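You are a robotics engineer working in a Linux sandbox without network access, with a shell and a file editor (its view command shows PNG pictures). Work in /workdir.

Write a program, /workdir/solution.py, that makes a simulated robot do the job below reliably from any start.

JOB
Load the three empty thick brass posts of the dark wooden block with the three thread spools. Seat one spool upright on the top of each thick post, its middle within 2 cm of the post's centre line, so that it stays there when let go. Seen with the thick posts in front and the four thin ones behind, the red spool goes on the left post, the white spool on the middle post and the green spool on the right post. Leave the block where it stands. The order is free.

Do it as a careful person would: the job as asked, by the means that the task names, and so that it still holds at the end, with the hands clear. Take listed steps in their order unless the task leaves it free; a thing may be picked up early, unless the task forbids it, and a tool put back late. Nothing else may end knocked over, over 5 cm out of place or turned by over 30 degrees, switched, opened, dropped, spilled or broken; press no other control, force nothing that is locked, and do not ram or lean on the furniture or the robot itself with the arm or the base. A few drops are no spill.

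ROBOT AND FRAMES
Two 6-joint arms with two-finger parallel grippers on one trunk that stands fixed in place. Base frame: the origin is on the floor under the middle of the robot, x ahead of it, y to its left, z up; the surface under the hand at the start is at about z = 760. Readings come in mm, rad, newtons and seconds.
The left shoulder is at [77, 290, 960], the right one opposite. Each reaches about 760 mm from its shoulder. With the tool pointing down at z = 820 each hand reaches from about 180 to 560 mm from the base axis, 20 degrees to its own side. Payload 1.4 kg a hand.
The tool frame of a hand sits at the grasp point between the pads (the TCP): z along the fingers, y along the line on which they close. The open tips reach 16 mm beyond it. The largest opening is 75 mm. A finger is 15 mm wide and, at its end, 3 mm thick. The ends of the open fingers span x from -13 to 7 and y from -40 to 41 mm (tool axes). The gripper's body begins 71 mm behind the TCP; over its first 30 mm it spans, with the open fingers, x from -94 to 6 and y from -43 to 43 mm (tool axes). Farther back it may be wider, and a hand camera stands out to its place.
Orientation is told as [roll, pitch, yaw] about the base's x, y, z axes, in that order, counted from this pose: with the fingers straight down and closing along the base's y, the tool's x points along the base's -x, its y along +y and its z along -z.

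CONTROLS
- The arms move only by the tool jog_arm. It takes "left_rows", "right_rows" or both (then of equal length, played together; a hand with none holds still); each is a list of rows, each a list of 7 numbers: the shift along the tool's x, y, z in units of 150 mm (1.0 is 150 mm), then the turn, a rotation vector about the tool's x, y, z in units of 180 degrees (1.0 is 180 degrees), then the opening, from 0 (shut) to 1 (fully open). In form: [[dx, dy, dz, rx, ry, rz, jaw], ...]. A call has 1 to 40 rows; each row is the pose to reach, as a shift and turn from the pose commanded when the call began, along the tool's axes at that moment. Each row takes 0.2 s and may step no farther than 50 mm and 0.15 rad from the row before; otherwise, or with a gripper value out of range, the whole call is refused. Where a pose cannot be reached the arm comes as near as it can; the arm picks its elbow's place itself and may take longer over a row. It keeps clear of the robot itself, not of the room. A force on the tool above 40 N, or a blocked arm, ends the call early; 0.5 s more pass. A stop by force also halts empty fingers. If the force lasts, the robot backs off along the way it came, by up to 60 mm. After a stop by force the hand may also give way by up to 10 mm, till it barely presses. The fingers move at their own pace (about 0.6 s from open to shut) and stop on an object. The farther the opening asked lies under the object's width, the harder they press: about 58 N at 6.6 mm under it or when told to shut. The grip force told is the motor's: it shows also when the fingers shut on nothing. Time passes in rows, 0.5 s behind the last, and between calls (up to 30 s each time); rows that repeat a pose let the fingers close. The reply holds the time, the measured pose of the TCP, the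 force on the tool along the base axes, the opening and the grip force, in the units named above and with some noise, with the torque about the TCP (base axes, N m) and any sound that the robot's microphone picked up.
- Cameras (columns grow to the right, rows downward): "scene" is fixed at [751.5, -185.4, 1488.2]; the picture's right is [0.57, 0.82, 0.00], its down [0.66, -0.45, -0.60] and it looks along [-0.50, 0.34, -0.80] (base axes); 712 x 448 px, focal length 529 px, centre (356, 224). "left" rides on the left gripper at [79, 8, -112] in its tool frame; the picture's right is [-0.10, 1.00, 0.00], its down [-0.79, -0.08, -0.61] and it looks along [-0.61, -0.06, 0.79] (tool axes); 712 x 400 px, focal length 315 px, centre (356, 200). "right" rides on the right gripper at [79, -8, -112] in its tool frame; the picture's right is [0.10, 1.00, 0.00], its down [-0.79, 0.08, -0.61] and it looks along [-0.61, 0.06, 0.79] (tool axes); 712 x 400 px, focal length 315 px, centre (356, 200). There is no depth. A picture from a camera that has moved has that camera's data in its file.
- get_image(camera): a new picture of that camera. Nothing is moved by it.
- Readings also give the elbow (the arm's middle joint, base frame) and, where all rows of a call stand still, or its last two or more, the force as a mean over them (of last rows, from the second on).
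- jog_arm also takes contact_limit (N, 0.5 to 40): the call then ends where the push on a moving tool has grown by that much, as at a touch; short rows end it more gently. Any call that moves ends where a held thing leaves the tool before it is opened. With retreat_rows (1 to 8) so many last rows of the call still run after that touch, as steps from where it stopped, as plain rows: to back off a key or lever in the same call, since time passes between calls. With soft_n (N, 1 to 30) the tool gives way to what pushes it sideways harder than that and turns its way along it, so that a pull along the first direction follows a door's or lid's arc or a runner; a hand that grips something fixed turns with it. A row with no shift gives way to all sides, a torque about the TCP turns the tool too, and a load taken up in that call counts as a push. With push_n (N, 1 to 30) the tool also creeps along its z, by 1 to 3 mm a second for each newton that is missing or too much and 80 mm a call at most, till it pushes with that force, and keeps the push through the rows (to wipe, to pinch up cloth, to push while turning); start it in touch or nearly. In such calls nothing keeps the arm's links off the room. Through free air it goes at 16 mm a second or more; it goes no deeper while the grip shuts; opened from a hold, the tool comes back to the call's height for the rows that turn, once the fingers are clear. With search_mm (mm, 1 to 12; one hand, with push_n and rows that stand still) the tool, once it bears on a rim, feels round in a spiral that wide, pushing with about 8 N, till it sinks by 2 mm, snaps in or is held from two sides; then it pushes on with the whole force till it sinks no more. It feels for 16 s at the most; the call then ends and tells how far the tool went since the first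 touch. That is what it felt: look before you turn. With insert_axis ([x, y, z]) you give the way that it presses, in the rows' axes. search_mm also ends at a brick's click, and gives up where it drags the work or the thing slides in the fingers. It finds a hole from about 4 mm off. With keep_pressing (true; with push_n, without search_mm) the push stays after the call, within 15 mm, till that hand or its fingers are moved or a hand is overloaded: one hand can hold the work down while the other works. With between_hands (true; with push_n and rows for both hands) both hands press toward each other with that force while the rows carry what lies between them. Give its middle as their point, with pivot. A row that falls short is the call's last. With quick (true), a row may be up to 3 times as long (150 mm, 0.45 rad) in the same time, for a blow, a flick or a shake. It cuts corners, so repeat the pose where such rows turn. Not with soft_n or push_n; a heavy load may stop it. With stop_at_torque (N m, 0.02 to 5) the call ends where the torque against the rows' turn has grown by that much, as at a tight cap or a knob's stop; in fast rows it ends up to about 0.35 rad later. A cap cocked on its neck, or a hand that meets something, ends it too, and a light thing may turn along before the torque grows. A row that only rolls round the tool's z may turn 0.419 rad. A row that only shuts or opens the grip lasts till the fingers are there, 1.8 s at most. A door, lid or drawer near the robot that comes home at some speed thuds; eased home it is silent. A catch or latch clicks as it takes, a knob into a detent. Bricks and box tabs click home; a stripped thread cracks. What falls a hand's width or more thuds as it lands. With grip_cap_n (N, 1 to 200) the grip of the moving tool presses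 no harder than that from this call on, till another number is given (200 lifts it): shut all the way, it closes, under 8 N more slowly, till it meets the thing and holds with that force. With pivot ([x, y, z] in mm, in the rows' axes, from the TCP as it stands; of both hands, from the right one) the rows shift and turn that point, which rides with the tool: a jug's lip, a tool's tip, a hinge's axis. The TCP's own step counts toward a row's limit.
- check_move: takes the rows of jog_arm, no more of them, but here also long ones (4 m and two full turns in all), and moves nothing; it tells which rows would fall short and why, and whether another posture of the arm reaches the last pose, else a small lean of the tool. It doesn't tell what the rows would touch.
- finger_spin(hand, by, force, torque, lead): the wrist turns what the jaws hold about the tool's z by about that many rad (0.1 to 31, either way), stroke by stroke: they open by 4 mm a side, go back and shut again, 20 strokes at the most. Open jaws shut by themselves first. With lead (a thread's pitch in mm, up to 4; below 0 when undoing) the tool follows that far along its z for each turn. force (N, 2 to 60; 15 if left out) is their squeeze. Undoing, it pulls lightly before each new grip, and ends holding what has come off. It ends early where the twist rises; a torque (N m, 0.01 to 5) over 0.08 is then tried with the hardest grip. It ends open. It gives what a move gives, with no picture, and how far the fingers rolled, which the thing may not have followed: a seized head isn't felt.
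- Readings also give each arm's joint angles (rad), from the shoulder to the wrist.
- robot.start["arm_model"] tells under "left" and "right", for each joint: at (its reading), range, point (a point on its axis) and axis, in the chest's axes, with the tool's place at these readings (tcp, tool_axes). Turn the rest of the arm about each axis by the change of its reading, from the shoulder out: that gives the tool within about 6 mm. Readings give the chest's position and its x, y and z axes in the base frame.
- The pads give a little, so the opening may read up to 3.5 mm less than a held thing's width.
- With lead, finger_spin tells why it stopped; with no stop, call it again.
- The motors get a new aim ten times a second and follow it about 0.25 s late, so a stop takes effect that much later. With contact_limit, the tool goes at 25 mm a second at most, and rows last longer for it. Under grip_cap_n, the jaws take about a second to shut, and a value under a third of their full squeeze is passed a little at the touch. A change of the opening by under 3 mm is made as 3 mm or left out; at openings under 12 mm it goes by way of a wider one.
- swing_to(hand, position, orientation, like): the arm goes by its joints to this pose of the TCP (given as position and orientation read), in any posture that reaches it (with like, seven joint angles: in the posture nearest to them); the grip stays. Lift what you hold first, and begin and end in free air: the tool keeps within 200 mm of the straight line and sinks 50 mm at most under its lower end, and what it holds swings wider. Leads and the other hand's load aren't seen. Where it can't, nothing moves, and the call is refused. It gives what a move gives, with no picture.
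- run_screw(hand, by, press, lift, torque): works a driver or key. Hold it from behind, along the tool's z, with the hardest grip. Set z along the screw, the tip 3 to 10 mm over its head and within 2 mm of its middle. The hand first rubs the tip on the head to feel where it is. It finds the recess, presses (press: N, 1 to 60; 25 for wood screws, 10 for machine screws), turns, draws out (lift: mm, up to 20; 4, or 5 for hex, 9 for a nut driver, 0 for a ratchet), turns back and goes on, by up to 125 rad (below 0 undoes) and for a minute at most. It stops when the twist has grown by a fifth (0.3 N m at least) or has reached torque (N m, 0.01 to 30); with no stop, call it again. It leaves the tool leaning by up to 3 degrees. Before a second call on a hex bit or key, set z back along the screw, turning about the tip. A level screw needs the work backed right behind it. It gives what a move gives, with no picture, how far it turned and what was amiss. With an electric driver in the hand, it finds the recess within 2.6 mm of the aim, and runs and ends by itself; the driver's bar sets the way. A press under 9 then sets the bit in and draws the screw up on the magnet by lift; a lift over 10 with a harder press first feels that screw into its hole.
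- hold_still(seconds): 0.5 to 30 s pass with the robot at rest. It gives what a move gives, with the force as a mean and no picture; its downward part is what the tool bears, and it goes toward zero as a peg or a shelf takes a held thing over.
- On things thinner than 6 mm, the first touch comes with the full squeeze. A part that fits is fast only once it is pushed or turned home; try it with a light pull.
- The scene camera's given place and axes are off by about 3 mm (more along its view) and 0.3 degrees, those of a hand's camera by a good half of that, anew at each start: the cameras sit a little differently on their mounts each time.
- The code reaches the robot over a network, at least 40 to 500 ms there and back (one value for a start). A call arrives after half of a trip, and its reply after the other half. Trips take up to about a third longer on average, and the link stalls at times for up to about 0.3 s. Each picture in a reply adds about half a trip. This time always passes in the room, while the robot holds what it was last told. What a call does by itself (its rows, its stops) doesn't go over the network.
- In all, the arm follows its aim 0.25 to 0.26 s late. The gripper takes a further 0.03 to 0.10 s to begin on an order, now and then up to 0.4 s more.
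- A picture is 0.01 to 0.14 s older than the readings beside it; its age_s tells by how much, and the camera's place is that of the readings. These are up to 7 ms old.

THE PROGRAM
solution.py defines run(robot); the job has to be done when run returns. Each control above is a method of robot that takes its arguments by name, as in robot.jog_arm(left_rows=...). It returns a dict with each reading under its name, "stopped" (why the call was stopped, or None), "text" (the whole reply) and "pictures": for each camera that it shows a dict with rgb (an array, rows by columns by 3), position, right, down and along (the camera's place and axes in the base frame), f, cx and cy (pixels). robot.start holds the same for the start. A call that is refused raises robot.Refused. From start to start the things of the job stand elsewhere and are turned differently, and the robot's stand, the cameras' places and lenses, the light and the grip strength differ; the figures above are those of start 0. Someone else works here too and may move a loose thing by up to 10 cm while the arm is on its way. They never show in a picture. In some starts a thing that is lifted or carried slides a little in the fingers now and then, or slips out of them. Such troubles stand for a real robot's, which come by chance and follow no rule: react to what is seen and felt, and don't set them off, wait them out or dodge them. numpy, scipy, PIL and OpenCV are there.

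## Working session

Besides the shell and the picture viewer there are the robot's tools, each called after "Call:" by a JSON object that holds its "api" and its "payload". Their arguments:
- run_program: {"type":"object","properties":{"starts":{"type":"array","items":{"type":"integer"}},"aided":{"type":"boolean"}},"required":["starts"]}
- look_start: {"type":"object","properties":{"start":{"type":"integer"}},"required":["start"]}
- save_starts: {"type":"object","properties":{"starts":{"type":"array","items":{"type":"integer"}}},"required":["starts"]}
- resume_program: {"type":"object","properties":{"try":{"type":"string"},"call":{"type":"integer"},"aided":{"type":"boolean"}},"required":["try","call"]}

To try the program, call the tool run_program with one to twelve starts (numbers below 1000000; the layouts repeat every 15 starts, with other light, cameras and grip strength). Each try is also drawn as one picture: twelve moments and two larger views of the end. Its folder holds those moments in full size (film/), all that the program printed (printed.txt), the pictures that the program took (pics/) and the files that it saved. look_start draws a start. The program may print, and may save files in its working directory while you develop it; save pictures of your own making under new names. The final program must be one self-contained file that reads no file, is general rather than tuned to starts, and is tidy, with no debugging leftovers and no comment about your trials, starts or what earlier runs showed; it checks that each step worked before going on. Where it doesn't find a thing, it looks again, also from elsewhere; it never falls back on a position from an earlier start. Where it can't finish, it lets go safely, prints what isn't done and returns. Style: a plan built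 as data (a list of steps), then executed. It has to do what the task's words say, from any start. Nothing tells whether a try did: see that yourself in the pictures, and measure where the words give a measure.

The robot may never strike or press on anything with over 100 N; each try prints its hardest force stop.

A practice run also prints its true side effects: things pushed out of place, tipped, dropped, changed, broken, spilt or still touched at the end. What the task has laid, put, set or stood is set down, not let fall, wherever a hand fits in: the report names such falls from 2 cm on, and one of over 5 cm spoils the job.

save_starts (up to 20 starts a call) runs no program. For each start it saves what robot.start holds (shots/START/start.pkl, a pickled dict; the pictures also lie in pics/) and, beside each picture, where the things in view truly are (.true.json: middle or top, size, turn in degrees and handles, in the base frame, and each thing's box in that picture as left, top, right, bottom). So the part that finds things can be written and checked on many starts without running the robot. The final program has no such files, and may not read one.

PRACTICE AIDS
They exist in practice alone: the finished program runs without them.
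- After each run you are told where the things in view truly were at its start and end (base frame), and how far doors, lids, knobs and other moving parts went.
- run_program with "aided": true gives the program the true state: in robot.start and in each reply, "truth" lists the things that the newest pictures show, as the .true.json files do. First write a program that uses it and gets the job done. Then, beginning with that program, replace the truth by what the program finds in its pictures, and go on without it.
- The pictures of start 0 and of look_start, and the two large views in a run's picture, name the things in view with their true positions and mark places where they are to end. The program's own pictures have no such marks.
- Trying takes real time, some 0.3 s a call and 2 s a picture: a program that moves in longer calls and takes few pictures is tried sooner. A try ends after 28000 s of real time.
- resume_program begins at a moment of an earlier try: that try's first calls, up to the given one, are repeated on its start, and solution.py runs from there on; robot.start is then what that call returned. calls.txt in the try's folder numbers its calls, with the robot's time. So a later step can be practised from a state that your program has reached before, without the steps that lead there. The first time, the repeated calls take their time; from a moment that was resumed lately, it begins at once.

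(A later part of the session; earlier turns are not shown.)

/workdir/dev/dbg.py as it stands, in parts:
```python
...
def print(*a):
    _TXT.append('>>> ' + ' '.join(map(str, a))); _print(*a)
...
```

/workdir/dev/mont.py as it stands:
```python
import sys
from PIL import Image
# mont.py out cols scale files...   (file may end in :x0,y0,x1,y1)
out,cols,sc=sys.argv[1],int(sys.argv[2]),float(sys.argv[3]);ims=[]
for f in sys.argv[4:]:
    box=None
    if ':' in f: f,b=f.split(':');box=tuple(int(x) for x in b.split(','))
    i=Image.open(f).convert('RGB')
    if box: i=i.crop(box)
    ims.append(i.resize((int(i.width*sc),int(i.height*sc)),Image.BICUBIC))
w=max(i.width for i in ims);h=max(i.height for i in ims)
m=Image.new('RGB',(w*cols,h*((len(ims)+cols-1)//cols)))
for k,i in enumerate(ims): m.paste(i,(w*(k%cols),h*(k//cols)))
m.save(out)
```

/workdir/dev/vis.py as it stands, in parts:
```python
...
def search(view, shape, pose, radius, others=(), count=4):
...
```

Call:
{"api": "run_program", "payload": {"starts": [100,101,102,103,104,105,106,107], "aided": true}}

```text
start 100: the program ran to its end; ended at 115 s after 83 calls; force stops 0; side effects: none; picture: runs/014_start100/film.png
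truly, at the start (base frame, mm): thread spool middle [377.0, -13.0, 781.0], turned 57.0 degrees; stick pin stand middle [502.0, -88.0, 780.0], turned -90.0 degrees; thread spool middle [406.0, -85.0, 781.0], turned 66.0 degrees; thread spool middle [415.0, -195.0, 781.0], turned -164.0 degrees; spray bottle trigger middle [432.0, 458.0, 985.0], turned to -0.0 degrees (shut 0.0, open 20.0); spray bottle middle [450.0, 490.0, 895.0], turned 60.0 degrees; sponge middle [400.0, 350.0, 776.0]; glass bead middle [513.0, -202.0, 768.0], turned -90.0 degrees; glass bead middle [514.0, -220.0, 770.0], turned 11.0 degrees; glass bead middle [512.0, -233.0, 768.0], turned -90.0 degrees; glass bead middle [523.0, -210.0, 770.0], turned 69.0 degrees; bead dish middle [525.0, -225.0, 770.0], turned -90.0 degrees; glass bead middle [531.0, -198.0, 768.0], turned -90.0 degrees; glass bead middle [527.0, -252.0, 770.0], turned -55.0 degrees; glass bead middle [534.0, -217.0, 768.0], turned -90.0 degrees; glass bead middle [531.0, -239.0, 768.0], turned -90.0 degrees
truly, at the end (base frame, mm): thread spool middle [491.0, -46.0, 817.0], turned 43.0 degrees; stick pin stand middle [502.0, -88.0, 780.0], turned -90.0 degrees; thread spool middle [491.0, -87.0, 817.0], turned 61.0 degrees; thread spool middle [491.0, -130.0, 817.0], turned -175.0 degrees; spray bottle trigger middle [432.0, 458.0, 985.0], turned to -0.0 degrees (shut 0.0, open 20.0); sponge middle [400.0, 350.0, 776.0]; spray bottle middle [450.0, 490.0, 895.0], turned 60.0 degrees; glass bead middle [514.0, -220.0, 770.0], turned 11.0 degrees; glass bead middle [513.0, -202.0, 768.0], turned -90.0 degrees; glass bead middle [527.0, -252.0, 770.0], turned -55.0 degrees; glass bead middle [523.0, -210.0, 770.0],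 turned 69.0 degrees; bead dish middle [525.0, -225.0, 770.0], turned -90.0 degrees; glass bead middle [531.0, -239.0, 768.0], turned -90.0 degrees; glass bead middle [534.0, -217.0, 768.0], turned -90.0 degrees; glass bead middle [531.0, -198.0, 768.0], turned -90.0 degrees; rubber stamp middle [495.0, 121.0, 774.0], turned -87.0 degrees
truly, parts that move: spray bottle trigger turns from 0 (shut) to 20 (open) degrees: -0 at the start, -0 to -0 on the way, -0 at the end
All three spools are seated.

start 101: the program ran to its end; ended at 126 s after 94 calls; force stops 0; side effects: none; picture: runs/014_start101/film.png
truly, at the start (base frame, mm): thread spool middle [480.0, 26.0, 781.0], turned -89.0 degrees; stick pin stand middle [552.0, 12.0, 780.0], turned -90.0 degrees; thread spool middle [459.0, -50.0, 781.0], turned -147.0 degrees; thread spool middle [467.0, -122.0, 781.0], turned -108.0 degrees; rubber stamp middle [545.0, 125.0, 774.0], turned -84.0 degrees; rubber stamp middle [549.0, 173.0, 774.0], turned -98.0 degrees; rubber stamp middle [545.0, 221.0, 774.0], turned -87.0 degrees; glass bead middle [562.0, -133.0, 768.0], turned -90.0 degrees; glass bead middle [564.0, -120.0, 770.0], turned 11.0 degrees; glass bead middle [563.0, -102.0, 768.0], turned -90.0 degrees; glass bead middle [577.0, -152.0, 770.0], turned -55.0 degrees; glass bead middle [573.0, -110.0, 770.0], turned 69.0 degrees; bead dish middle [575.0, -125.0, 770.0], turned -90.0 degrees; glass bead middle [581.0, -139.0, 768.0], turned -90.0 degrees; pin clutch middle [593.0, -4.0, 763.0], turned -90.0 degrees; glass bead middle [584.0, -117.0, 768.0], turned -90.0 degrees
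truly, at the end (base frame, mm): thread spool middle [541.0, 54.0, 817.0], turned -137.0 degrees; stick pin stand middle [552.0, 12.0, 780.0], turned -90.0 degrees; thread spool middle [540.0, 12.0, 817.0], turned -157.0 degrees; thread spool middle [541.0, -30.0, 817.0], turned -112.0 degrees; sponge middle [450.0, 450.0, 776.0]; spray bottle trigger middle [482.0, 558.0, 985.0], turned to -0.0 degrees (shut 0.0, open 20.0); rubber stamp middle [545.0, 221.0, 774.0], turned -87.0 degrees; rubber stamp middle [549.0, 173.0, 774.0], turned -98.0 degrees; tassel chain middle [557.0, -356.0, 764.0], turned to 0.0 degrees (shut 0.0, open 75.0); tassel chain middle [561.0, -347.0, 764.0], turned to 0.0 degrees (shut 0.0, open 75.0); tassel chain middle [555.0, -376.0, 764.0], turned to 0.0 degrees (shut 0.0, open 75.0); tassel chain middle [559.0, -365.0, 764.0], turned to 0.0 degrees (shut 0.0, open 75.0); tassel chain middle [557.0, -385.0, 764.0], turned to 0.0 degrees (shut 0.0, open 75.0); tassel chain middle [555.0, -404.0, 764.0], turned to 0.0 degrees (shut 0.0, open 75.0); tassel chain middle [558.0, -395.0, 764.0], turned to 0.0 degrees (shut 0.0, open 75.0); clasp swivel middle [521.0, -471.0, 761.0], turned to 0.0 degrees (shut 0.0, open 360.0)
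truly, parts that move: tassel chain turns from 0 (shut) to 75 (open) degrees: 0 at the start, 0 to 0 on the way, 0 at the end; tassel chain turns from 0 (shut) to 75 (open) degrees: 0 at the start, 0 to 0 on the way, 0 at the end; tassel chain turns from 0 (shut) to 75 (open) degrees: 0 at the start, 0 to 0 on the way, 0 at the end; tassel chain turns from 0 (shut) to 75 (open) degrees: 0 at the start, 0 to 0 on the way, 0 at the end; tassel chain turns from 0 (shut) to 75 (open) degrees: 0 at the start, 0 to 0 on the way, 0 at the end; tassel chain turns from 0 (shut) to 75 (open) degrees: 0 at the start, 0 to 0 on the way, 0 at the end; clasp swivel turns from 0 (shut) to 360 (open) degrees: 0 at the start, 0 to 0 on the way, 0 at the end; tassel chain turns from 0 (shut) to 75 (open) degrees: 0 at the start, 0 to 0 on the way, 0 at the end
All three spools are seated.

start 102: the program ran to its end; ended at 184 s after 123 calls; force stops 0; side effects: none; picture: runs/014_start102/film.png
truly, at the start (base frame, mm): thread spool middle [386.0, -2.0, 781.0], turned 176.0 degrees; stick pin stand middle [502.0, -88.0, 780.0], turned -90.0 degrees; thread spool middle [407.0, -83.0, 781.0], turned 23.0 degrees; thread spool middle [393.0, -152.0, 781.0], turned -118.0 degrees; spray bottle middle [450.0, 490.0, 895.0], turned 60.0 degrees; sponge middle [400.0, 350.0, 776.0]; glass bead middle [512.0, -233.0, 768.0], turned -90.0 degrees; glass bead middle [514.0, -220.0, 770.0], turned 11.0 degrees; glass bead middle [527.0, -252.0, 770.0], turned -55.0 degrees; glass bead middle [513.0, -202.0, 768.0], turned -90.0 degrees; glass bead middle [523.0, -210.0, 770.0], turned 69.0 degrees; glass bead middle [531.0, -239.0, 768.0], turned -90.0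 degrees; bead dish middle [525.0, -225.0, 770.0], turned -90.0 degrees; glass bead middle [534.0, -217.0, 768.0], turned -90.0 degrees; glass bead middle [544.0, -239.0, 770.0], turned 38.0 degrees; glass bead middle [531.0, -198.0, 768.0], turned -90.0 degrees
truly, at the end (base frame, mm): thread spool middle [491.0, -47.0, 817.0], turned -179.0 degrees; stick pin stand middle [502.0, -88.0, 780.0], turned -90.0 degrees; thread spool middle [492.0, -89.0, 817.0], turned 29.0 degrees; thread spool middle [492.0, -130.0, 817.0], turned -120.0 degrees; spray bottle trigger middle [432.0, 458.0, 985.0], turned to -0.0 degrees (shut 0.0, open 20.0); sponge middle [400.0, 350.0, 776.0]; spray bottle middle [450.0, 490.0, 895.0], turned 60.0 degrees; glass bead middle [512.0, -233.0, 768.0], turned -90.0 degrees; glass bead middle [514.0, -220.0, 770.0], turned 11.0 degrees; glass bead middle [513.0, -202.0, 768.0], turned -90.0 degrees; glass bead middle [527.0, -252.0, 770.0], turned -55.0 degrees; glass bead middle [523.0, -210.0, 770.0], turned 69.0 degrees; bead dish middle [525.0, -225.0, 770.0], turned -90.0 degrees; glass bead middle [531.0, -239.0, 768.0], turned -90.0 degrees; rubber stamp middle [495.0, 121.0, 774.0], turned -87.0 degrees; glass bead middle [534.0, -217.0, 768.0], turned -90.0 degrees
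truly, parts that move: spray bottle trigger turns from 0 (shut) to 20 (open) degrees: -0 at the start, -0 to -0 on the way, -0 at the end
Setback: the white spool is no longer where it was.
All three spools are seated.

start 103: the program ran to its end; ended at 164 s after 90 calls; force stops 0; side effects: none; picture: runs/014_start103/film.png
truly, at the start (base frame, mm): thread spool middle [422.0, 173.0, 781.0], turned 125.0 degrees; stick pin stand middle [552.0, 12.0, 780.0], turned -90.0 degrees; thread spool middle [448.0, 21.0, 781.0], turned -74.0 degrees; thread spool middle [425.0, -85.0, 781.0], turned -175.0 degrees; sponge middle [450.0, 450.0, 776.0]; spray bottle middle [500.0, 590.0, 895.0], turned 60.0 degrees; glass bead middle [563.0, -102.0, 768.0], turned -90.0 degrees; glass bead middle [562.0, -132.0, 768.0], turned -90.0 degrees; glass bead middle [564.0, -120.0, 770.0], turned 11.0 degrees; glass bead middle [573.0, -110.0, 770.0], turned 69.0 degrees; bead dish middle [575.0, -125.0, 770.0], turned -90.0 degrees; glass bead middle [577.0, -152.0, 770.0], turned -55.0 degrees; glass bead middle [581.0, -98.0, 768.0], turned -90.0 degrees; glass bead middle [581.0, -139.0, 768.0], turned -90.0 degrees; glass bead middle [584.0, -117.0, 768.0], turned -90.0 degrees; glass bead middle [592.0, -104.0, 768.0], turned -90.0 degrees
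truly, at the end (base frame, mm): thread spool middle [541.0, 53.0, 817.0], turned 118.0 degrees; stick pin stand middle [552.0, 12.0, 780.0], turned -90.0 degrees; thread spool middle [542.0, 12.0, 817.0], turned -70.0 degrees; thread spool middle [541.0, -30.0, 817.0], turned 178.0 degrees; sponge middle [450.0, 450.0, 776.0]; spray bottle trigger middle [482.0, 558.0, 985.0], turned to -0.0 degrees (shut 0.0, open 20.0); rubber stamp middle [545.0, 221.0, 774.0], turned -87.0 degrees; tassel chain middle [557.0, -356.0, 764.0], turned to 0.0 degrees (shut 0.0, open 75.0); tassel chain middle [561.0, -347.0, 764.0], turned to 0.0 degrees (shut 0.0, open 75.0); tassel chain middle [555.0, -376.0, 764.0], turned to 0.0 degrees (shut 0.0, open 75.0); tassel chain middle [559.0, -365.0, 764.0], turned to 0.0 degrees (shut 0.0, open 75.0); rubber stamp middle [549.0, 173.0, 774.0], turned -98.0 degrees; tassel chain middle [557.0, -385.0, 764.0], turned to 0.0 degrees (shut 0.0, open 75.0); tassel chain middle [555.0, -404.0, 764.0], turned to 0.0 degrees (shut 0.0, open 75.0); tassel chain middle [558.0, -395.0, 764.0], turned to 0.0 degrees (shut 0.0, open 75.0); clasp swivel middle [521.0, -471.0, 761.0], turned to 0.0 degrees (shut 0.0, open 360.0)
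truly, parts that move: tassel chain turns from 0 (shut) to 75 (open) degrees: 0 at the start, 0 to 0 on the way, 0 at the end; tassel chain turns from 0 (shut) to 75 (open) degrees: 0 at the start, 0 to 0 on the way, 0 at the end; tassel chain turns from 0 (shut) to 75 (open) degrees: 0 at the start, 0 to 0 on the way, 0 at the end; tassel chain turns from 0 (shut) to 75 (open) degrees: 0 at the start, 0 to 0 on the way, 0 at the end; tassel chain turns from 0 (shut) to 75 (open) degrees: 0 at the start, 0 to 0 on the way, 0 at the end; tassel chain turns from 0 (shut) to 75 (open) degrees: 0 at the start, 0 to 0 on the way, 0 at the end; tassel chain turns from 0 (shut) to 75 (open) degrees: 0 at the start, 0 to 0 on the way, 0 at the end; clasp swivel turns from 0 (shut) to 360 (open) degrees: 0 at the start, 0 to 0 on the way, 0 at the end
Setback: the green spool is no longer where it was.
All three spools are seated.

start 104: the program ran to its end; ended at 129 s after 99 calls; force stops 0; side effects: none; picture: runs/014_start104/film.png
truly, at the start (base frame, mm): thread spool middle [417.0, 48.0, 781.0], turned -154.0 degrees; stick pin stand middle [552.0, -38.0, 780.0], turned -90.0 degrees; thread spool middle [433.0, -3.0, 781.0], turned 20.0 degrees; thread spool middle [443.0, -85.0, 781.0], turned 122.0 degrees; sponge middle [450.0, 400.0, 776.0]; spray bottle middle [500.0, 540.0, 895.0], turned 60.0 degrees; glass bead middle [562.0, -183.0, 768.0], turned -90.0 degrees; glass bead middle [564.0, -170.0, 770.0], turned 11.0 degrees; glass bead middle [563.0, -152.0, 768.0], turned -90.0 degrees; glass bead middle [573.0, -160.0, 770.0], turned 69.0 degrees; glass bead middle [577.0, -202.0, 770.0], turned -55.0 degrees; bead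 dish middle [575.0, -175.0, 770.0], turned -90.0 degrees; glass bead middle [581.0, -189.0, 768.0], turned -90.0 degrees; glass bead middle [581.0, -148.0, 768.0], turned -90.0 degrees; glass bead middle [584.0, -167.0, 768.0], turned -90.0 degrees; glass bead middle [594.0, -189.0, 770.0], turned 38.0 degrees
truly, at the end (base frame, mm): thread spool middle [542.0, 3.0, 817.0], turned -150.0 degrees; stick pin stand middle [552.0, -38.0, 780.0], turned -90.0 degrees; thread spool middle [542.0, -37.0, 817.0], turned -70.0 degrees; thread spool middle [542.0, -81.0, 817.0], turned 122.0 degrees; sponge middle [450.0, 400.0, 776.0]; spray bottle trigger middle [482.0, 508.0, 985.0], turned to -0.0 degrees (shut 0.0, open 20.0); spray bottle middle [500.0, 540.0, 895.0], turned 60.0 degrees; rubber stamp middle [545.0, 171.0, 774.0], turned -87.0 degrees; glass bead middle [562.0, -183.0, 768.0], turned -90.0 degrees; tassel chain middle [557.0, -406.0, 764.0], turned to 0.0 degrees (shut 0.0, open 75.0); tassel chain middle [561.0, -397.0, 764.0], turned to 0.0 degrees (shut 0.0, open 75.0); tassel chain middle [559.0, -415.0, 764.0], turned to 0.0 degrees (shut 0.0, open 75.0); glass bead middle [564.0, -170.0, 770.0], turned 11.0 degrees; tassel chain middle [555.0, -426.0, 764.0], turned to 0.0 degrees (shut 0.0, open 75.0); glass bead middle [577.0, -202.0, 770.0], turned -55.0 degrees; rubber stamp middle [549.0, 123.0, 774.0], turned -98.0 degrees
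truly, parts that move: tassel chain turns from 0 (shut) to 75 (open) degrees: 0 at the start, 0 to 0 on the way, 0 at the end; tassel chain turns from 0 (shut) to 75 (open) degrees: 0 at the start, 0 to 0 on the way, 0 at the end; tassel chain turns from 0 (shut) to 75 (open) degrees: 0 at the start, 0 to 0 on the way, 0 at the end; tassel chain turns from 0 (shut) to 75 (open) degrees: 0 at the start, 0 to 0 on the way, 0 at the end; tassel chain turns from 0 (shut) to 75 (open) degrees: 0 at the start, 0 to 0 on the way, 0 at the end; spray bottle trigger turns from 0 (shut) to 20 (open) degrees: -0 at the start, -0 to -0 on the way, -0 at the end
All three spools are seated.

start 105: the program ran to its end; ended at 184 s after 97 calls; force stops 0; side effects: none; picture: runs/014_start105/film.png
truly, at the start (base frame, mm): thread spool middle [436.0, 167.0, 781.0], turned 50.0 degrees; stick pin stand middle [533.0, 17.0, 780.0], turned -85.0 degrees; thread spool middle [434.0, 58.0, 781.0], turned 52.0 degrees; thread spool middle [428.0, -6.0, 781.0], turned -31.0 degrees; spray bottle trigger middle [482.0, 558.0, 985.0], turned to -0.0 degrees (shut 0.0, open 20.0); spray bottle middle [500.0, 590.0, 895.0], turned 60.0 degrees; sponge middle [450.0, 450.0, 776.0]; glass bead middle [563.0, -102.0, 768.0], turned -90.0 degrees; glass bead middle [564.0, -120.0, 770.0], turned 11.0 degrees; glass bead middle [562.0, -133.0, 768.0], turned -90.0 degrees; glass bead middle [573.0, -110.0, 770.0], turned 69.0 degrees; bead dish middle [575.0, -125.0, 770.0], turned -90.0 degrees; glass bead middle [581.0, -98.0, 768.0], turned -90.0 degrees; glass bead middle [577.0, -152.0, 770.0], turned -55.0 degrees; glass bead middle [584.0, -117.0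, 768.0], turned -90.0 degrees; glass bead middle [581.0, -139.0, 768.0], turned -90.0 degrees
truly, at the end (base frame, mm): thread spool middle [519.0, 56.0, 817.0], turned 63.0 degrees; stick pin stand middle [533.0, 17.0, 780.0], turned -85.0 degrees; thread spool middle [521.0, 16.0, 817.0], turned 28.0 degrees; thread spool middle [528.0, -27.0, 817.0], turned -34.0 degrees; sponge middle [450.0, 450.0, 776.0]; spray bottle trigger middle [482.0, 558.0, 985.0], turned to -0.0 degrees (shut 0.0, open 20.0); rubber stamp middle [545.0, 221.0, 774.0], turned -87.0 degrees; rubber stamp middle [549.0, 173.0, 774.0], turned -98.0 degrees; tassel chain middle [557.0, -356.0, 764.0], turned to 0.0 degrees (shut 0.0, open 75.0); tassel chain middle [555.0, -376.0, 764.0], turned to 0.0 degrees (shut 0.0, open 75.0); tassel chain middle [559.0, -365.0, 764.0], turned to 0.0 degrees (shut 0.0, open 75.0); tassel chain middle [557.0, -385.0, 764.0], turned to 0.0 degrees (shut 0.0, open 75.0); tassel chain middle [555.0, -404.0, 764.0], turned to 0.0 degrees (shut 0.0, open 75.0); tassel chain middle [558.0, -395.0, 764.0], turned to 0.0 degrees (shut 0.0, open 75.0); clasp swivel middle [521.0, -471.0, 761.0], turned to 0.0 degrees (shut 0.0, open 360.0); tassel chain middle [556.0, -413.0, 764.0], turned to 0.0 degrees (shut 0.0, open 75.0)
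truly, parts that move: spray bottle trigger turns from 0 (shut) to 20 (open) degrees: -0 at the start, -0 to -0 on the way, -0 at the end; tassel chain turns from 0 (shut) to 75 (open) degrees: 0 at the start, 0 to 0 on the way, 0 at the end; tassel chain turns from 0 (shut) to 75 (open) degrees: 0 at the start, 0 to 0 on the way, 0 at the end; tassel chain turns from 0 (shut) to 75 (open) degrees: 0 at the start, 0 to 0 on the way, 0 at the end; tassel chain turns from 0 (shut) to 75 (open) degrees: 0 at the start, 0 to 0 on the way, 0 at the end; tassel chain turns from 0 (shut) to 75 (open) degrees: 0 at the start, 0 to 0 on the way, 0 at the end; tassel pack lid turns from 0 (shut) to 168 (open) degrees: -0 at the start, -0 to -0 on the way, -0 at the end; tassel chain turns from 0 (shut) to 75 (open) degrees: 0 at the start, 0 to 0 on the way, 0 at the end
Setback: the white spool is no longer where it was.
All three spools are seated.

start 106: the program ran to its end; ended at 133 s after 88 calls; force stops 0; side effects: none; picture: runs/014_start106/film.png
truly, at the start (base frame, mm): thread spool middle [387.0, 78.0, 781.0], turned -28.0 degrees; stick pin stand middle [502.0, -38.0, 780.0], turned -90.0 degrees; thread spool middle [402.0, 6.0, 781.0], turned -118.0 degrees; thread spool middle [400.0, -89.0, 781.0], turned 180.0 degrees; spray bottle trigger middle [432.0, 508.0, 985.0], turned to -0.0 degrees (shut 0.0, open 20.0); spray bottle middle [450.0, 540.0, 895.0], turned 60.0 degrees; sponge middle [400.0, 400.0, 776.0]; glass bead middle [513.0, -152.0, 768.0], turned -90.0 degrees; glass bead middle [514.0, -170.0, 770.0], turned 11.0 degrees; glass bead middle [512.0, -183.0, 768.0], turned -90.0 degrees; glass bead middle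 [523.0, -160.0, 770.0], turned 69.0 degrees; glass bead middle [531.0, -148.0, 768.0], turned -90.0 degrees; bead dish middle [525.0, -175.0, 770.0], turned -90.0 degrees; glass bead middle [534.0, -167.0, 768.0], turned -90.0 degrees; glass bead middle [527.0, -202.0, 770.0], turned -55.0 degrees; glass bead middle [531.0, -189.0, 768.0], turned -90.0 degrees
truly, at the end (base frame, mm): thread spool middle [492.0, 2.0, 817.0], turned -23.0 degrees; stick pin stand middle [502.0, -38.0, 780.0], turned -90.0 degrees; thread spool middle [491.0, -38.0, 817.0], turned -119.0 degrees; thread spool middle [491.0, -81.0, 817.0], turned 179.0 degrees; sponge middle [400.0, 400.0, 776.0]; spray bottle trigger middle [432.0, 508.0, 985.0], turned to -0.0 degrees (shut 0.0, open 20.0); rubber stamp middle [495.0, 171.0, 774.0], turned -87.0 degrees; spray bottle middle [450.0, 540.0, 895.0], turned 60.0 degrees; glass bead middle [512.0, -183.0, 768.0], turned -90.0 degrees; tassel chain middle [511.0, -397.0, 764.0], turned to 0.0 degrees (shut 0.0, open 75.0); tassel chain middle [507.0, -406.0, 764.0], turned to 0.0 degrees (shut 0.0, open 75.0); glass bead middle [514.0, -170.0, 770.0], turned 11.0 degrees; glass bead middle [527.0, -202.0, 770.0], turned -55.0 degrees; tassel chain middle [509.0, -415.0, 764.0], turned to 0.0 degrees (shut 0.0, open 75.0); tassel chain middle [505.0, -426.0, 764.0], turned to 0.0 degrees (shut 0.0, open 75.0); card blank middle [538.0, -295.0, 760.0], turned -88.0 degrees
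truly, parts that move: spray bottle trigger turns from 0 (shut) to 20 (open) degrees: -0 at the start, -0 to -0 on the way, -0 at the end; tassel chain turns from 0 (shut) to 75 (open) degrees: 0 at the start, 0 to 0 on the way, 0 at the end; tassel chain turns from 0 (shut) to 75 (open) degrees: 0 at the start, 0 to 0 on the way, 0 at the end; tassel chain turns from 0 (shut) to 75 (open) degrees: 0 at the start, 0 to 0 on the way, 0 at the end; tassel chain turns from 0 (shut) to 75 (open) degrees: 0 at the start, 0 to 0 on the way, 0 at the end; tassel chain turns from 0 (shut) to 75 (open) degrees: 0 at the start, 0 to 0 on the way, 0 at the end
All three spools are seated.

start 107: the program ran to its end; ended at 180 s after 114 calls; force stops 0; side effects: none; picture: runs/014_start107/film.png
truly, at the start (base frame, mm): thread spool middle [400.0, 90.0, 781.0], turned 110.0 degrees; stick pin stand middle [502.0, 12.0, 780.0], turned -90.0 degrees; thread spool middle [404.0, 28.0, 781.0], turned 46.0 degrees; thread spool middle [381.0, -113.0, 781.0], turned -79.0 degrees; glass bead middle [512.0, -133.0, 768.0], turned -90.0 degrees; glass bead middle [514.0, -120.0, 770.0], turned 11.0 degrees; glass bead middle [513.0, -102.0, 768.0], turned -90.0 degrees; glass bead middle [523.0, -110.0, 770.0], turned 69.0 degrees; glass bead middle [527.0, -152.0, 770.0], turned -55.0 degrees; bead dish middle [525.0, -125.0, 770.0], turned -90.0 degrees; glass bead middle [531.0, -139.0, 768.0], turned -90.0 degrees; glass bead middle [531.0, -98.0, 768.0], turned -90.0 degrees; glass bead middle [534.0, -117.0, 768.0], turned -90.0 degrees; glass bead middle [544.0, -139.0, 770.0], turned 38.0 degrees; glass bead middle [542.0, -104.0, 768.0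], turned -90.0 degrees; glass bead middle [547.0, -116.0, 770.0], turned -82.0 degrees
truly, at the end (base frame, mm): thread spool middle [490.0, 54.0, 817.0], turned 120.0 degrees; stick pin stand middle [502.0, 12.0, 780.0], turned -90.0 degrees; thread spool middle [491.0, 13.0, 817.0], turned 28.0 degrees; thread spool middle [492.0, -29.0, 817.0], turned -73.0 degrees; sponge middle [400.0, 450.0, 776.0]; spray bottle trigger middle [432.0, 558.0, 985.0], turned to -0.0 degrees (shut 0.0, open 20.0); rubber stamp middle [495.0, 221.0, 774.0], turned -87.0 degrees; tassel chain middle [507.0, -356.0, 764.0], turned to 0.0 degrees (shut 0.0, open 75.0); tassel chain middle [511.0, -347.0, 764.0], turned to 0.0 degrees (shut 0.0, open 75.0); tassel chain middle [505.0, -376.0, 764.0], turned to 0.0 degrees (shut 0.0, open 75.0); tassel chain middle [509.0, -365.0, 764.0], turned to 0.0 degrees (shut 0.0, open 75.0); rubber stamp middle [499.0, 173.0, 774.0], turned -98.0 degrees; tassel chain middle [507.0, -385.0, 764.0], turned to 0.0 degrees (shut 0.0, open 75.0); tassel chain middle [508.0, -395.0, 764.0], turned to 0.0 degrees (shut 0.0, open 75.0); tassel chain middle [505.0, -404.0, 764.0], turned to 0.0 degrees (shut 0.0, open 75.0); tassel chain middle [526.0, -357.0, 764.0], turned to 0.0 degrees (shut 0.0, open 75.0)
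truly, parts that move: tassel chain turns from 0 (shut) to 75 (open) degrees: 0 at the start, 0 to 0 on the way, 0 at the end; tassel chain turns from 0 (shut) to 75 (open) degrees: 0 at the start, 0 to 0 on the way, 0 at the end; tassel chain turns from 0 (shut) to 75 (open) degrees: 0 at the start, 0 to 0 on the way, 0 at the end; tassel chain turns from 0 (shut) to 75 (open) degrees: 0 at the start, 0 to 0 on the way, 0 at the end; tassel chain turns from 0 (shut) to 75 (open) degrees: 0 at the start, 0 to 0 on the way, 0 at the end; tassel chain turns from 0 (shut) to 75 (open) degrees: 0 at the start, 0 to 0 on the way, 0 at the end; tassel chain turns from 0 (shut) to 75 (open) degrees: 0 at the start, 0 to 0 on the way, 0 at the end; tassel chain turns from 0 (shut) to 75 (open) degrees: 0 at the start, 0 to 0 on the way, 0 at the end
Setback: the red spool is no longer where it was.
All three spools are seated.
```

```bash
cd /workdir; for s in 102 103 105 107; do echo == $s; grep -B3 -A1 Setback runs/014_start$s/notes.txt | cut -c1-200; done; grep -h TEXT runs/014*/notes.txt | head -5; python3 - <<'E'
import re,glob
for f in sorted(glob.glob('/workdir/runs/01[014]*/notes.txt')):
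    prev=None
    for l in open(f):
        m=re.search(r'hold q(\S+) w(\S+) mid \[(.*?)\] lean \[(.*?)\]',l)
        if m:
            v=[float(x) for x in (m[3]+' '+m[4]).split()]
            if prev and max(abs(a-b) for a,b in zip(v,prev))>2.2 or max(map(abs,v))>4.5 or float(m[1])<.4: print(f[14:27],l.strip(),prev)
            prev=v
        if ' pick' in l: prev=None
E
grep -c " seat " runs/014*/notes.txt | tr '\n' ' '
```

```text
== 102
  3 t  5.0 survey bl[0.79, 0.46] sg0.08 sw0.09 sr0.08 gr0.89 wh0.93 re0.85 [] green[ 395. -150.  781.] white[409. -81. 781.] red[387.   0. 781.] block [504.1 -85.  760.1]
  6 t 19.4 near q0.11 white=None None
>>> Setback: the white spool is no longer where it was.
  8 t 24.6 survey la0.79 sg0.09 sw0.1 sr0.08 gr0.89 wh0.93 re0.85 [] green[ 395. -150.  781.] white[346. -95. 782.] red[387.   0. 781.] block [504.2 -85.  760.1]
== 103
 53 t 95.8 after  ['w'] green[427. -83. 781.] block [554.9  14.4 760.2] TRUE[ 0.4 -0.7 -0.6]t0
 55 t100.8 survey sr0.86 la0.76 sw0.9 sg0.13 gr0.9 ['r', 'w'] green[427. -83. 781.] block [555.   14.3 760.2]
 58 t107.0 near q0.06 green=None None
>>> Setback: the green spool is no longer where it was.
 60 t112.5 survey la0.75 sr0.86 sw0.9 sg0.13 gr0.88 ['r', 'w'] green[ 478. -112.  781.] block [555.1  14.3 760.3]
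== 105
  3 t  5.8 survey bl[0.66, 0.46] sr0.09 sw0.08 sg0.05 re0.77 wh0.9 gr0.8 [] red[442. 171. 781.] white[441.  64. 781.] green[435.   1. 781.] block [538.3  22.9 760. ]
  6 t 18.6 near q0.07 white=None None
>>> Setback: the white spool is no longer where it was.
  8 t 23.7 survey la0.66 sr0.09 sw0.08 sg0.04 re0.87 wh0.82 gr0.97 [] red[442. 171. 781.] white[439. 136. 781.] green[435.   1. 781.] block [538.3  22.9 760. ]
== 107
 33 t 57.8 survey sg0.15 gr0.6 ['w'] red[397.  85. 781.] block [499.7   7.6 760. ]
 36 t 70.7 survey sg0.17 gr0.9 ['w'] red[397.  85. 781.] green[ 382. -109.  779.] block [499.7   7.6 760. ]
 39 t 75.6 near q0.07 red=None None
>>> Setback: the red spool is no longer where it was.
 41 t 80.2 survey la0.75 sg0.14 sr0.15 sw0.94 gr0.6 re0.94 ['w'] red[378. 151. 781.] block [499.8   7.6 760.1]
010_start6/no 72 t103.0 hold q0.54 w24.4 mid [-4.6  2.2  1.6] lean [-0.9  0.1] [-3.2, 2.6, 1.3, -1.4, -0.1]
runs/014_start100/notes.txt:12 runs/014_start101/notes.txt:12 runs/014_start102/notes.txt:18 runs/014_start103/notes.txt:13 runs/014_start104/notes.txt:14 runs/014_start105/notes.txt:12 runs/014_start106/notes.txt:12 runs/014_start107/notes.txt:15 
```

```bash
cd /workdir; ls runs/014_start107/pics/*scene.png | head -8 | tr '\n' ' '; python3 dev/mont.py /tmp/m.png 2 2.2 $(ls runs/014_start107/pics/*scene.png | sed -n '2p;5p' | sed 's/$/:220,220,500,420/')
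```

```text
runs/014_start107/pics/000_scene.png runs/014_start107/pics/003_scene.png runs/014_start107/pics/004_scene.png runs/014_start107/pics/011_scene.png runs/014_start107/pics/038_scene.png runs/014_start107/pics/039_scene.png runs/014_start107/pics/046_scene.png runs/014_start107/pics/049_scene.png 
```

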